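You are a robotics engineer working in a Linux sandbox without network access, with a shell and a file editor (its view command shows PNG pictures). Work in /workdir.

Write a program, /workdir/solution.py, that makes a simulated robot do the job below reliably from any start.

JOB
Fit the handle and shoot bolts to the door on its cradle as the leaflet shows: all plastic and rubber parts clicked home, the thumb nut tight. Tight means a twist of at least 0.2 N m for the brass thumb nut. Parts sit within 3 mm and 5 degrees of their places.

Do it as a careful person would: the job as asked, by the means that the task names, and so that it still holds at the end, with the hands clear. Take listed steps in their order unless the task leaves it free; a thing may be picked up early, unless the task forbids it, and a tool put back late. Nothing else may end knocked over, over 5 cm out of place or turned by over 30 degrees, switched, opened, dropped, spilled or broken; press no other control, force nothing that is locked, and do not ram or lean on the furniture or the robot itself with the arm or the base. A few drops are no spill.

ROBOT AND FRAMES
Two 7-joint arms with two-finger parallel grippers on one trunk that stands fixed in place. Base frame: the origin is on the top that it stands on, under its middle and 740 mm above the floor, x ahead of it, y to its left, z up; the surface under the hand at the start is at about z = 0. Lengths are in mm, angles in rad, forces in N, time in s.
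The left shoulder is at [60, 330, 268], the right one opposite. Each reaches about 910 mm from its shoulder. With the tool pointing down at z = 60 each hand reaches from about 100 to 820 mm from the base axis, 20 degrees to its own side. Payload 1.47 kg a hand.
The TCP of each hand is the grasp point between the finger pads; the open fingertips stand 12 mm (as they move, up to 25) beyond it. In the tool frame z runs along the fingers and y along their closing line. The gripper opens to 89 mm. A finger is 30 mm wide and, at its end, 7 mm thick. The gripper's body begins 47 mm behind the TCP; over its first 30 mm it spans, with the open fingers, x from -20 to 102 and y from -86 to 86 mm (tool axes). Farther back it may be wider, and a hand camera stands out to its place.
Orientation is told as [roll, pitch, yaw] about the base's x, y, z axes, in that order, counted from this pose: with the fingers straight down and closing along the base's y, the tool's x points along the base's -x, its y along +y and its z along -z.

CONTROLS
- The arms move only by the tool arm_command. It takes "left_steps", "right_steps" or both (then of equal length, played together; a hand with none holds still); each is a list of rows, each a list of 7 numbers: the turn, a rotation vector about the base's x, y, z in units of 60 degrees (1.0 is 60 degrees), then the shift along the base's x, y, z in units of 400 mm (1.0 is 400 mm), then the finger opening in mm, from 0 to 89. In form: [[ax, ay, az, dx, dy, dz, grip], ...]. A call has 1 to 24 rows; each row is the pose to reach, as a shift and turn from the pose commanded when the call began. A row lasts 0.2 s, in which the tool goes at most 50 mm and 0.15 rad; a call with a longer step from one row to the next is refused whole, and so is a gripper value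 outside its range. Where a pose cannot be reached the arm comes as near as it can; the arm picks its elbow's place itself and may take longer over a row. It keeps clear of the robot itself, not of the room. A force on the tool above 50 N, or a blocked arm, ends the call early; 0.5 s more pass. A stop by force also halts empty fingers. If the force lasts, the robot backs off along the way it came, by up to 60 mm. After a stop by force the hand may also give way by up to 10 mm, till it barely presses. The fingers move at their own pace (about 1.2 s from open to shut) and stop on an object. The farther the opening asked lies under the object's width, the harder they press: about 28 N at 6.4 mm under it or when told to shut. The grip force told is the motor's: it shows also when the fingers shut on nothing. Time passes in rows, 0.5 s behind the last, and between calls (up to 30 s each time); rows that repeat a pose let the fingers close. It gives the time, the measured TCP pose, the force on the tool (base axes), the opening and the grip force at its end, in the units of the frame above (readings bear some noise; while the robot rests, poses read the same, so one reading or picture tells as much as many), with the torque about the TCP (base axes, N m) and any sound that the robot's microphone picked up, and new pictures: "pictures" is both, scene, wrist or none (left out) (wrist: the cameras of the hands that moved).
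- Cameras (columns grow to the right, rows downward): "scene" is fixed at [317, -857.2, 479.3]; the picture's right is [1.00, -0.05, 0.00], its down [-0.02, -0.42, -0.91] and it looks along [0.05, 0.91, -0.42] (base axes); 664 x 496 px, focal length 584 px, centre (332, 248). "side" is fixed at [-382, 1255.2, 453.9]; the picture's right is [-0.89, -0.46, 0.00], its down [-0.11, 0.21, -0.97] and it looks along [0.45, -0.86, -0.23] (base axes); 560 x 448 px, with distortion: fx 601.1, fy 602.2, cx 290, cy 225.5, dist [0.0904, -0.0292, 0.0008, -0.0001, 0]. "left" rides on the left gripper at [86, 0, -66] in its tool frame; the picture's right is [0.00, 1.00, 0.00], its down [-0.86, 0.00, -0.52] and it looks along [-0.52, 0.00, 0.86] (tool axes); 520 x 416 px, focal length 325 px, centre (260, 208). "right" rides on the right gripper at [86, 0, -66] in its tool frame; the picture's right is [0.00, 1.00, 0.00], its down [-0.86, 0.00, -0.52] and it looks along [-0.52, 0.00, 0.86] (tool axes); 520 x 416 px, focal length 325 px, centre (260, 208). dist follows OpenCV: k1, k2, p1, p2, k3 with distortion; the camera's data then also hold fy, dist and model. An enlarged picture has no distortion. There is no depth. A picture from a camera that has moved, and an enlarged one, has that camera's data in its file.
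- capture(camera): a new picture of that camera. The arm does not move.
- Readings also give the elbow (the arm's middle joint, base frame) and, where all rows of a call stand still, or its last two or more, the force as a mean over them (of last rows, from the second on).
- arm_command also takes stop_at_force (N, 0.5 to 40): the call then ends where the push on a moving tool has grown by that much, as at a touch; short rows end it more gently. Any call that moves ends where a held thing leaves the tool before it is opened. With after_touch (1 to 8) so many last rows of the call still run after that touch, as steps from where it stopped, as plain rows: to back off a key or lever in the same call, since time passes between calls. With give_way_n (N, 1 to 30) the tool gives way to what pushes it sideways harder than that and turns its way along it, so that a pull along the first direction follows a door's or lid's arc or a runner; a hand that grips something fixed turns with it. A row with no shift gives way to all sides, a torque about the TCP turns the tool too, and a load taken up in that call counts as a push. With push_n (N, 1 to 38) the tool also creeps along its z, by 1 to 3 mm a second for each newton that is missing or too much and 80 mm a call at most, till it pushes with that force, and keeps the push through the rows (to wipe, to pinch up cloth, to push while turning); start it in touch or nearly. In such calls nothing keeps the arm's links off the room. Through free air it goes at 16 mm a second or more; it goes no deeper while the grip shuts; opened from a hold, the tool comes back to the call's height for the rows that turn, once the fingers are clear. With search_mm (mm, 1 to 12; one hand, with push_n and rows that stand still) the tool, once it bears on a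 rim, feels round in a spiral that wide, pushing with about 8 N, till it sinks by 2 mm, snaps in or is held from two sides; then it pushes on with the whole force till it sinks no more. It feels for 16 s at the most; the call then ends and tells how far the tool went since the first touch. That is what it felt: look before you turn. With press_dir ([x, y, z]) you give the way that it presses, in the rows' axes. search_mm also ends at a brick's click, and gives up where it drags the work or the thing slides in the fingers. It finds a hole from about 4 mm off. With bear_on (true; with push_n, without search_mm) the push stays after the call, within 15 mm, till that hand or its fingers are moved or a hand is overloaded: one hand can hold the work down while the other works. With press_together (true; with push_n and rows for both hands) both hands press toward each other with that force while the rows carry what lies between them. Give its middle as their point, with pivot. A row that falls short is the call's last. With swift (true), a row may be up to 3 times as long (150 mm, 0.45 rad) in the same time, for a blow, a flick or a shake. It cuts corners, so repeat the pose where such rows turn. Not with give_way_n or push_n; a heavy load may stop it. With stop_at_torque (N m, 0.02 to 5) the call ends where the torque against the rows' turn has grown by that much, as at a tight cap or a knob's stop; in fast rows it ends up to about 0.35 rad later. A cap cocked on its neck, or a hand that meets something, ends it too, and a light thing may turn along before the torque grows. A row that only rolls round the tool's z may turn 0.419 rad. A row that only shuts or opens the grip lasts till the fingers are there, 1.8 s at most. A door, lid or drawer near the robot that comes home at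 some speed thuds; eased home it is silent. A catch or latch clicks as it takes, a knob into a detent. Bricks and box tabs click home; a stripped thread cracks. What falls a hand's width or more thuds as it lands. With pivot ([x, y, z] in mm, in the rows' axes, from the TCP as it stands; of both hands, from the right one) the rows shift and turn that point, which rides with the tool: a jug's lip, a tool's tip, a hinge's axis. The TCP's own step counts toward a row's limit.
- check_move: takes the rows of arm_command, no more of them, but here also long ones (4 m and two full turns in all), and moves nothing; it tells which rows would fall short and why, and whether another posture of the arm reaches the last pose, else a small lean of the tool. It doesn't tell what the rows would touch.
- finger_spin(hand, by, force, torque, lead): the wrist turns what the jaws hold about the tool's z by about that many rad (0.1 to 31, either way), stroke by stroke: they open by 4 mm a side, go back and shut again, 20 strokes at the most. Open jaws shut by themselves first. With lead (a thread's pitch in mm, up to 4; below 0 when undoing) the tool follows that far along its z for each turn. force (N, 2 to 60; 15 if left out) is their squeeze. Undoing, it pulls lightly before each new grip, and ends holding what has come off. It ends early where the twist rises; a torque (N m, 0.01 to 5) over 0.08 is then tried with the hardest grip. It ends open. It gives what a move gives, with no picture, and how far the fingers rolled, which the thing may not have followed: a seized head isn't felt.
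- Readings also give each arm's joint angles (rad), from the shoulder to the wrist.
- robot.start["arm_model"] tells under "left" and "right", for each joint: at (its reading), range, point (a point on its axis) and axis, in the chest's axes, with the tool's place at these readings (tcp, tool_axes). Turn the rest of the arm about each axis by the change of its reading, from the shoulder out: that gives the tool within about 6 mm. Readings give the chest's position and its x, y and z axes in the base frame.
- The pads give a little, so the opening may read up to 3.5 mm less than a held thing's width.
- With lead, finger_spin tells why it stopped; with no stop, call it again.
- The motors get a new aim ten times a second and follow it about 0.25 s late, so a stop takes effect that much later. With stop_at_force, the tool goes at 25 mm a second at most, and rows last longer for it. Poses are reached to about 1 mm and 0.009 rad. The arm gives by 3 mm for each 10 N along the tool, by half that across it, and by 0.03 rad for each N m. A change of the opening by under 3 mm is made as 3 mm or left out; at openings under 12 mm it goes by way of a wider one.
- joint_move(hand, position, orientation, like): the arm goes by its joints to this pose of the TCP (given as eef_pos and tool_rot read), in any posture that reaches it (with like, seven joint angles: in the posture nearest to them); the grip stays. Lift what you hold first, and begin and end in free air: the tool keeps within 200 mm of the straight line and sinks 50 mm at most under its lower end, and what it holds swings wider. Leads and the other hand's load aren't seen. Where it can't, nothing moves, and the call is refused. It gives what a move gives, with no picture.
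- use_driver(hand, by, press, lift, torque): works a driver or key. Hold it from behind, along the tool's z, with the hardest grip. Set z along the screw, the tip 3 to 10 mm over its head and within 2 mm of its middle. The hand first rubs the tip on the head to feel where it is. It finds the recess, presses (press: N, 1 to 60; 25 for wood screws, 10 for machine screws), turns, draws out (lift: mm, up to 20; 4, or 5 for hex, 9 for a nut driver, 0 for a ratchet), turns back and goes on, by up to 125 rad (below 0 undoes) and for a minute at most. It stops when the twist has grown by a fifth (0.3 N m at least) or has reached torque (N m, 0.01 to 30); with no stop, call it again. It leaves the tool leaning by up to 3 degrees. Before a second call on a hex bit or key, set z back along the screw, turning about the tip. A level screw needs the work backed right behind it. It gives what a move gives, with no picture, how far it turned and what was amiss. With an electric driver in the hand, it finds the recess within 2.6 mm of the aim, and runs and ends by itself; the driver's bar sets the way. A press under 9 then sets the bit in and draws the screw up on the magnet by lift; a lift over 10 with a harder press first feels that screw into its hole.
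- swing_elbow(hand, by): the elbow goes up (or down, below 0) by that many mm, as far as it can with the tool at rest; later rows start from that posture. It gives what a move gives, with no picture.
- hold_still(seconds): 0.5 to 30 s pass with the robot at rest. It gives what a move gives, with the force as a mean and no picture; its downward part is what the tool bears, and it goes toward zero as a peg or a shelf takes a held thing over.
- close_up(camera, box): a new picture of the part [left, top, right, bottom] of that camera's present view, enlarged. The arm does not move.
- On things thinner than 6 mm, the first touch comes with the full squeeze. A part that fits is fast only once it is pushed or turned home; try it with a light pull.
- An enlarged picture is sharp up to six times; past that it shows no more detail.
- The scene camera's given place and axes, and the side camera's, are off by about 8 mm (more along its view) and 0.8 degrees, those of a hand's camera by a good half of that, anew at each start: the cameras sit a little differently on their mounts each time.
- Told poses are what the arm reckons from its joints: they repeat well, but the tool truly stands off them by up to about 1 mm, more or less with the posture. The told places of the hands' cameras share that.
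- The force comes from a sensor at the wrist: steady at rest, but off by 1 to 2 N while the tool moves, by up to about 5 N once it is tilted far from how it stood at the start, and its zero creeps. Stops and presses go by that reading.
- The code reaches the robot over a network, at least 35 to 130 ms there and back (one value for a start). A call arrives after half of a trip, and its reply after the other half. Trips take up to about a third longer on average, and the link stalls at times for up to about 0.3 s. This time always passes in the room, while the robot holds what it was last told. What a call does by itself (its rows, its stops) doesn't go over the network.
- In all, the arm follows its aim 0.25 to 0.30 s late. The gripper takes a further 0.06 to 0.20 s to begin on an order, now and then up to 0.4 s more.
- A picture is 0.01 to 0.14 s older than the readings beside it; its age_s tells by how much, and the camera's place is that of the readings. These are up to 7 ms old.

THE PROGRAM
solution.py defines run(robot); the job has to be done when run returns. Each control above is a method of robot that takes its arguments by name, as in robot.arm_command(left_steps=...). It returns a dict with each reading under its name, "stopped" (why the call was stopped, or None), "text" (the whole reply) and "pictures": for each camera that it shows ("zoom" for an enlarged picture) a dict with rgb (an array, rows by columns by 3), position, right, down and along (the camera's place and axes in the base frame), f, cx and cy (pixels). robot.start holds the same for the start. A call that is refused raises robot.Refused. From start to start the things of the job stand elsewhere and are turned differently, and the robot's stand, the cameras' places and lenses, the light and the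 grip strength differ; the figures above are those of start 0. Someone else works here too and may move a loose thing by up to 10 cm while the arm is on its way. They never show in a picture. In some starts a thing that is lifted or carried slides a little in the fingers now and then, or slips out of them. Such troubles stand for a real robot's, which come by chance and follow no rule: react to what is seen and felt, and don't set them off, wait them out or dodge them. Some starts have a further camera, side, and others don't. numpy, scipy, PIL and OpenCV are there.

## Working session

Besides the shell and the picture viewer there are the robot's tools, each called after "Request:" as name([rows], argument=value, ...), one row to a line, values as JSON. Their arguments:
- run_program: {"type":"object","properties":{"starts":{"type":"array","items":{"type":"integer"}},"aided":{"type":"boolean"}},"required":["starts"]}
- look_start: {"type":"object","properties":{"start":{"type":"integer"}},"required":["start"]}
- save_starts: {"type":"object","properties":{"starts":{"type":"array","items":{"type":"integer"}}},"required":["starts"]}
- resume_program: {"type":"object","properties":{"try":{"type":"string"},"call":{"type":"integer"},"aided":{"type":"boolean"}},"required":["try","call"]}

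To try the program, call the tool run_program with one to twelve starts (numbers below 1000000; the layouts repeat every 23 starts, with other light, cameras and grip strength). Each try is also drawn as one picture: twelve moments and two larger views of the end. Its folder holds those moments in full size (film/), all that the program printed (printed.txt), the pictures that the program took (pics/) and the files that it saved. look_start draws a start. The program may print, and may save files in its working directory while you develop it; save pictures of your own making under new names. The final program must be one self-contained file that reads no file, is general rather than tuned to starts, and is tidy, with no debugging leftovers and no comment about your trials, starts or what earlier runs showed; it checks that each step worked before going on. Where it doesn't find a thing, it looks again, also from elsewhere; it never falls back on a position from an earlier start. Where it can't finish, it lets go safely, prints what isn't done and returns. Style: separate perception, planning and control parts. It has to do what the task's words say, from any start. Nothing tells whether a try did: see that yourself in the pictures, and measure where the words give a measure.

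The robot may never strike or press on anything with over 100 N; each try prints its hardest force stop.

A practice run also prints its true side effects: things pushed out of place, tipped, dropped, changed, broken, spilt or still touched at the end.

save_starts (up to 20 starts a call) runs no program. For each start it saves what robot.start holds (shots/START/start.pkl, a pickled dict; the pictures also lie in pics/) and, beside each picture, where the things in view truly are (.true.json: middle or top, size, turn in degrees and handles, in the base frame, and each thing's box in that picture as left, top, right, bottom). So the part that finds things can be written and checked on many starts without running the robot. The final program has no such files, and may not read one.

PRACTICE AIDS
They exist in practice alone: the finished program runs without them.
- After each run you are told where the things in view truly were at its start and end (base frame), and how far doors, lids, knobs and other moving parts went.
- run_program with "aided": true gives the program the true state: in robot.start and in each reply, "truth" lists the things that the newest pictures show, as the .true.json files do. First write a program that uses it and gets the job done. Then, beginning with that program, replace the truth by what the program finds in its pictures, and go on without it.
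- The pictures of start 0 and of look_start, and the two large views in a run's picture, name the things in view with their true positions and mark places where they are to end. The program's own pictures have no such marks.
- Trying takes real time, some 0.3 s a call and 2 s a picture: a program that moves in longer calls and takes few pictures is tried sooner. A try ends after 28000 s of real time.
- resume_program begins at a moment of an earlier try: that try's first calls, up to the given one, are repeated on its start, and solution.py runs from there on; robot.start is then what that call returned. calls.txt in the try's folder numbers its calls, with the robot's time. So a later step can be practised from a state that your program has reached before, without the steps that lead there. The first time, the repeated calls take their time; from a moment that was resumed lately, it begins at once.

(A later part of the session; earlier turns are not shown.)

```bash
cd /workdir && ls -la solution.py && wc -l solution.py && python -c "import ast;ast.parse(open('solution.py').read());print('ok')" && ls -d runs/056* && ls runs/056_start135 && for d in runs/056_*; do echo "== $d"; grep -i -c thud $d/calls.txt; cat $d/printed.txt | head -40; done
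```

```text
-rw-r--r-- 1 agent agent 149245 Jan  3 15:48 solution.py
2889 solution.py
ok
runs/056_start134
runs/056_start135
runs/056_start136
runs/056_start137
runs/056_start138
runs/056_start139
runs/056_start140
runs/056_start141
runs/056_start142
runs/056_start143
runs/056_start144
runs/056_start145
calls.txt
film
film.png
pics
printed.txt
solution.py
== runs/056_start134
0
done: look at the bench
done: put the handle into its nest
done: lay the door on the cradle
done: click the bush home
done: put the crank on the spindle
done: put the shoot bolts on their pins
done: click the clips home
done: click the bolt guides home
done: put the washer on
the thumb nut resists 0.27 N m, -0.2 mm above its seat
done: tighten the thumb nut
done: click the buffers home
done: see all parts in their places
All steps are done.
== runs/056_start135
0
done: look at the bench
done: put the handle into its nest
done: lay the door on the cradle
done: click the bush home
done: put the crank on the spindle
done: put the shoot bolts on their pins
done: click the clips home
done: click the bolt guides home
done: put the washer on
the thumb nut resists 0.26 N m, -0.3 mm above its seat
done: tighten the thumb nut
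done: click the buffers home
done: see all parts in their places
All steps are done.
== runs/056_start136
0
done: look at the bench
done: put the handle into its nest
done: lay the door on the cradle
done: click the bush home
done: put the crank on the spindle
done: put the shoot bolts on their pins
done: click the clips home
done: click the bolt guides home
done: put the washer on
the thumb nut resists 0.25 N m, 0.4 mm above its seat
done: tighten the thumb nut
done: click the buffers home
done: see all parts in their places
All steps are done.
== runs/056_start137
0
done: look at the bench
the left arm was stopped: stopped (left hand): the held thing left the tool; the commanded pose is now the measured one
done: put the handle into its nest
done: lay the door on the cradle
done: click the bush home
done: put the crank on the spindle
done: put the shoot bolts on their pins
done: click the clips home
done: click the bolt guides home
done: put the washer on
the left arm was stopped: stopped (left hand): the held thing left the tool; the commanded pose is now the measured one
the thumb nut resists 0.25 N m, -0.2 mm above its seat
done: tighten the thumb nut
done: click the buffers home
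done: see all parts in their places
All steps are done.
== runs/056_start138
0
done: look at the bench
the left hand did not get there: stopped in row 2 (left hand): the held thing left the tool; the commanded pose is now the measured one
done: put the handle into its nest
done: lay the door on the cradle
done: click the bush home
done: put the crank on the spindle
done: put the shoot bolts on their pins
done: click the clips home
the fingers did not shut on the bolt guide as they should
done: click the bolt guides home
done: put the washer on
the thumb nut resists 0.26 N m, 0.0 mm above its seat
done: tighten the thumb nut
done: click the buffers home
done: see all parts in their places
All steps are done.
== runs/056_start139
0
done: look at the bench
done: put the handle into its nest
done: lay the door on the cradle
done: click the bush home
done: put the crank on the spindle
done: put the shoot bolts on their pins
done: click the clips home
done: click the bolt guides home
done: put the washer on
the thumb nut resists 0.31 N m, 0.4 mm above its seat
done: tighten the thumb nut
done: click the buffers home
done: see all parts in their places
All steps are done.
== runs/056_start140
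0
done: look at the bench
done: put the handle into its nest
done: lay the door on the cradle
done: click the bush home
done: put the crank on the spindle
there is no free way for the right hand
done: put the shoot bolts on their pins
done: click the clips home
done: click the bolt guides home
done: put the washer on
the thumb nut resists 0.25 N m, 0.2 mm above its seat
done: tighten the thumb nut
done: click the buffers home
done: see all parts in their places
All steps are done.
== runs/056_start141
0
done: look at the bench
done: put the handle into its nest
done: lay the door on the cradle
done: click the bush home
done: put the crank on the spindle
done: put the shoot bolts on their pins
done: click the clips home
the fingers did not shut on the bolt guide as they should
done: click the bolt guides home
done: put the washer on
the right arm was stopped: stopped (right hand): the held thing left the tool; the commanded pose is now the measured one
the thumb nut resists 0.31 N m, 0.4 mm above its seat
done: tighten the thumb nut
done: click the buffers home
done: see all parts in their places
All steps are done.
== runs/056_start142
0
done: look at the bench
done: put the handle into its nest
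the door slipped or met something on its way
done: lay the door on the cradle
the fingers did not shut on the bush as they should
done: click the bush home
done: put the crank on the spindle
done: put the shoot bolts on their pins
done: click the clips home
the right arm was stopped: stopped (right hand): the held thing left the tool; the commanded pose is now the measured one
done: click the bolt guides home
done: put the washer on
the thumb nut resists 0.30 N m, 0.0 mm above its seat
done: tighten the thumb nut
the fingers met something on their way to the buffer
done: click the buffers home
done: see all parts in their places
All steps are done.
== runs/056_start143
0
done: look at the bench
the fingers don't hold the handle as they should
done: put the handle into its nest
done: lay the door on the cradle
done: click the bush home
done: put the crank on the spindle
done: put the shoot bolts on their pins
done: click the clips home
done: click the bolt guides home
done: put the washer on
the thumb nut resists 0.27 N m, -0.2 mm above its seat
done: tighten the thumb nut
the right arm was stopped: stopped (right hand): the held thing left the tool; the commanded pose is now the measured one
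the fingers don't hold the buffer as they should
done: click the buffers home
done: see all parts in their places
All steps are done.
== runs/056_start144
0
done: look at the bench
done: put the handle into its nest
done: lay the door on the cradle
done: click the bush home
done: put the crank on the spindle
the fingers did not shut on the shoot bolt as they should
done: put the shoot bolts on their pins
done: click the clips home
done: click the bolt guides home
done: put the washer on
the thumb nut resists 0.32 N m, 0.1 mm above its seat
done: tighten the thumb nut
done: click the buffers home
done: see all parts in their places
All steps are done.
== runs/056_start145
0
done: look at the bench
done: put the handle into its nest
done: lay the door on the cradle
done: click the bush home
done: put the crank on the spindle
the fingers did not shut on the shoot bolt as they should
done: put the shoot bolts on their pins
done: click the clips home
done: click the bolt guides home
done: put the washer on
the thumb nut resists 0.30 N m, -0.3 mm above its seat
done: tighten the thumb nut
done: click the buffers home
done: see all parts in their places
All steps are done.
```

```bash
cd /workdir && grep -n -i -E "open\(|np\.load|imread|pickle|truth|imwrite|\.save\(|debug|trace" solution.py | head -20; sed -n 1,40p solution.py
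```

```text
"""Fits a handle and shoot bolts to a door on its cradle, in the order of the leaflet.

Parts of this file: geometry, shapes of the things, perception, planning, control, the job.
Lengths are in mm, angles in rad; poses are 4x4 matrices in the base frame.
"""
import functools
import itertools
from collections import namedtuple

import cv2
import numpy as np
from scipy.optimize import least_squares
from scipy.spatial.transform import Rotation

# ======================================================================================
# Geometry
# ======================================================================================

PI = np.pi
X, Y, Z = np.eye(3)
TOOL_DOWN = np.diag([-1.0, 1.0, -1.0])


def unit(v):
    v = np.asarray(v, float)
    return v / np.maximum(np.linalg.norm(v, axis=-1, keepdims=True), 1e-9)


def turn(vector):
    """Rotation matrix of a rotation vector."""
    return cv2.Rodrigues(np.asarray(vector, float))[0]


def turn_vector(matrix):
    return Rotation.from_matrix(matrix).as_rotvec()


def pose(rotation=None, position=None):
    T = np.eye(4)
    if rotation is not None:
```

View /workdir/runs/056_start135/film.png

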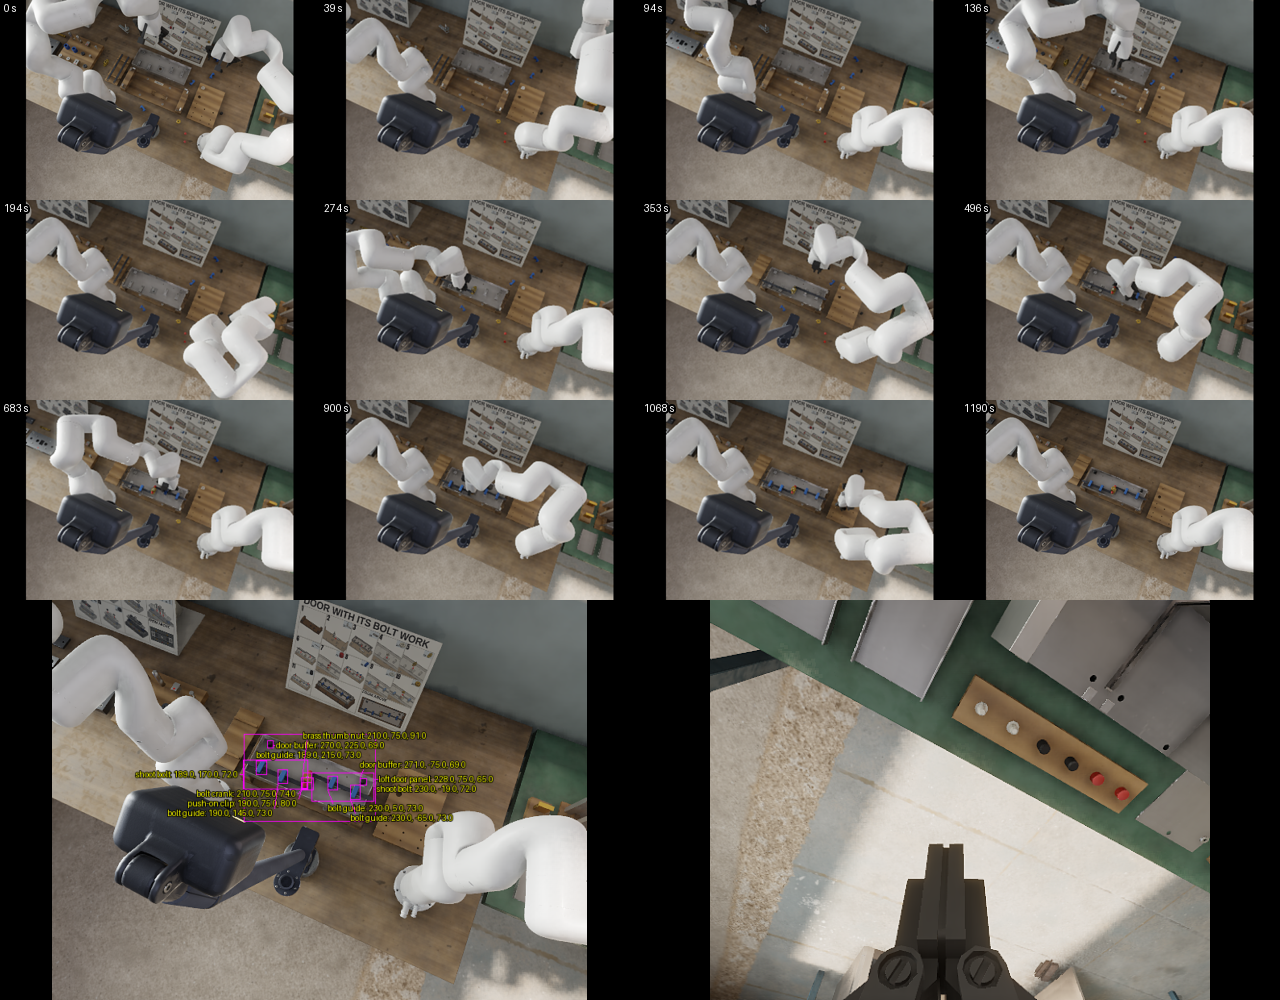

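View /workdir/runs/056_start142/film.png

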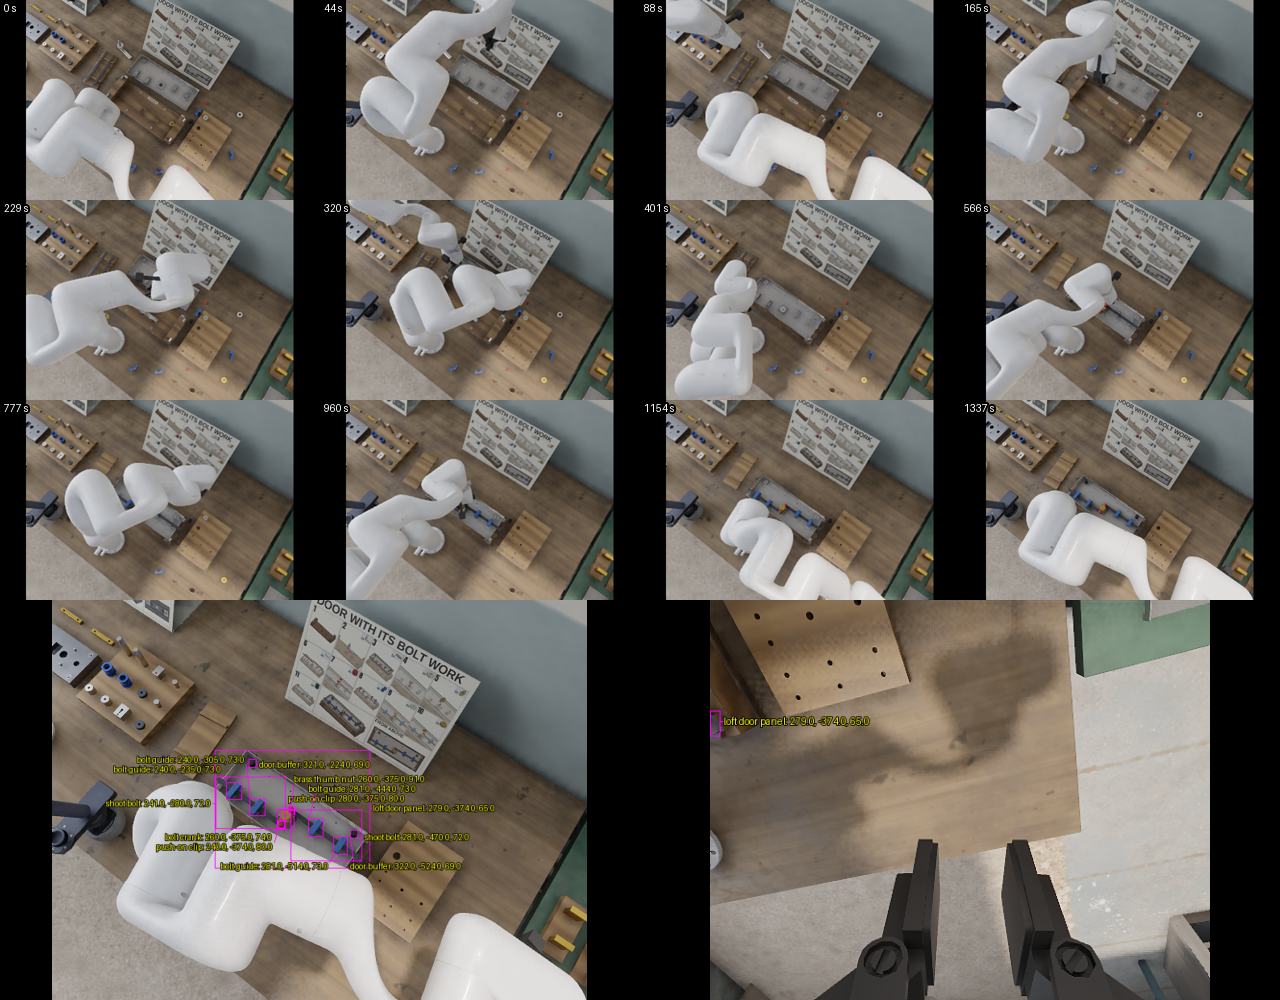

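```bash
cd /workdir && cmp solution.py runs/056_start135/solution.py && echo "same as tested"; head -5 runs/056_start137/calls.txt; grep -i -h -o -E "sound[^;]*" runs/056_*/calls.txt | sort | uniq -c | sort -rn | head
```

```text
same as tested
1 2.8 s joint_move
2 5.7 s joint_move
3 7.6 s joint_move
4 9.6 s joint_move
5 11.5 s joint_move
```

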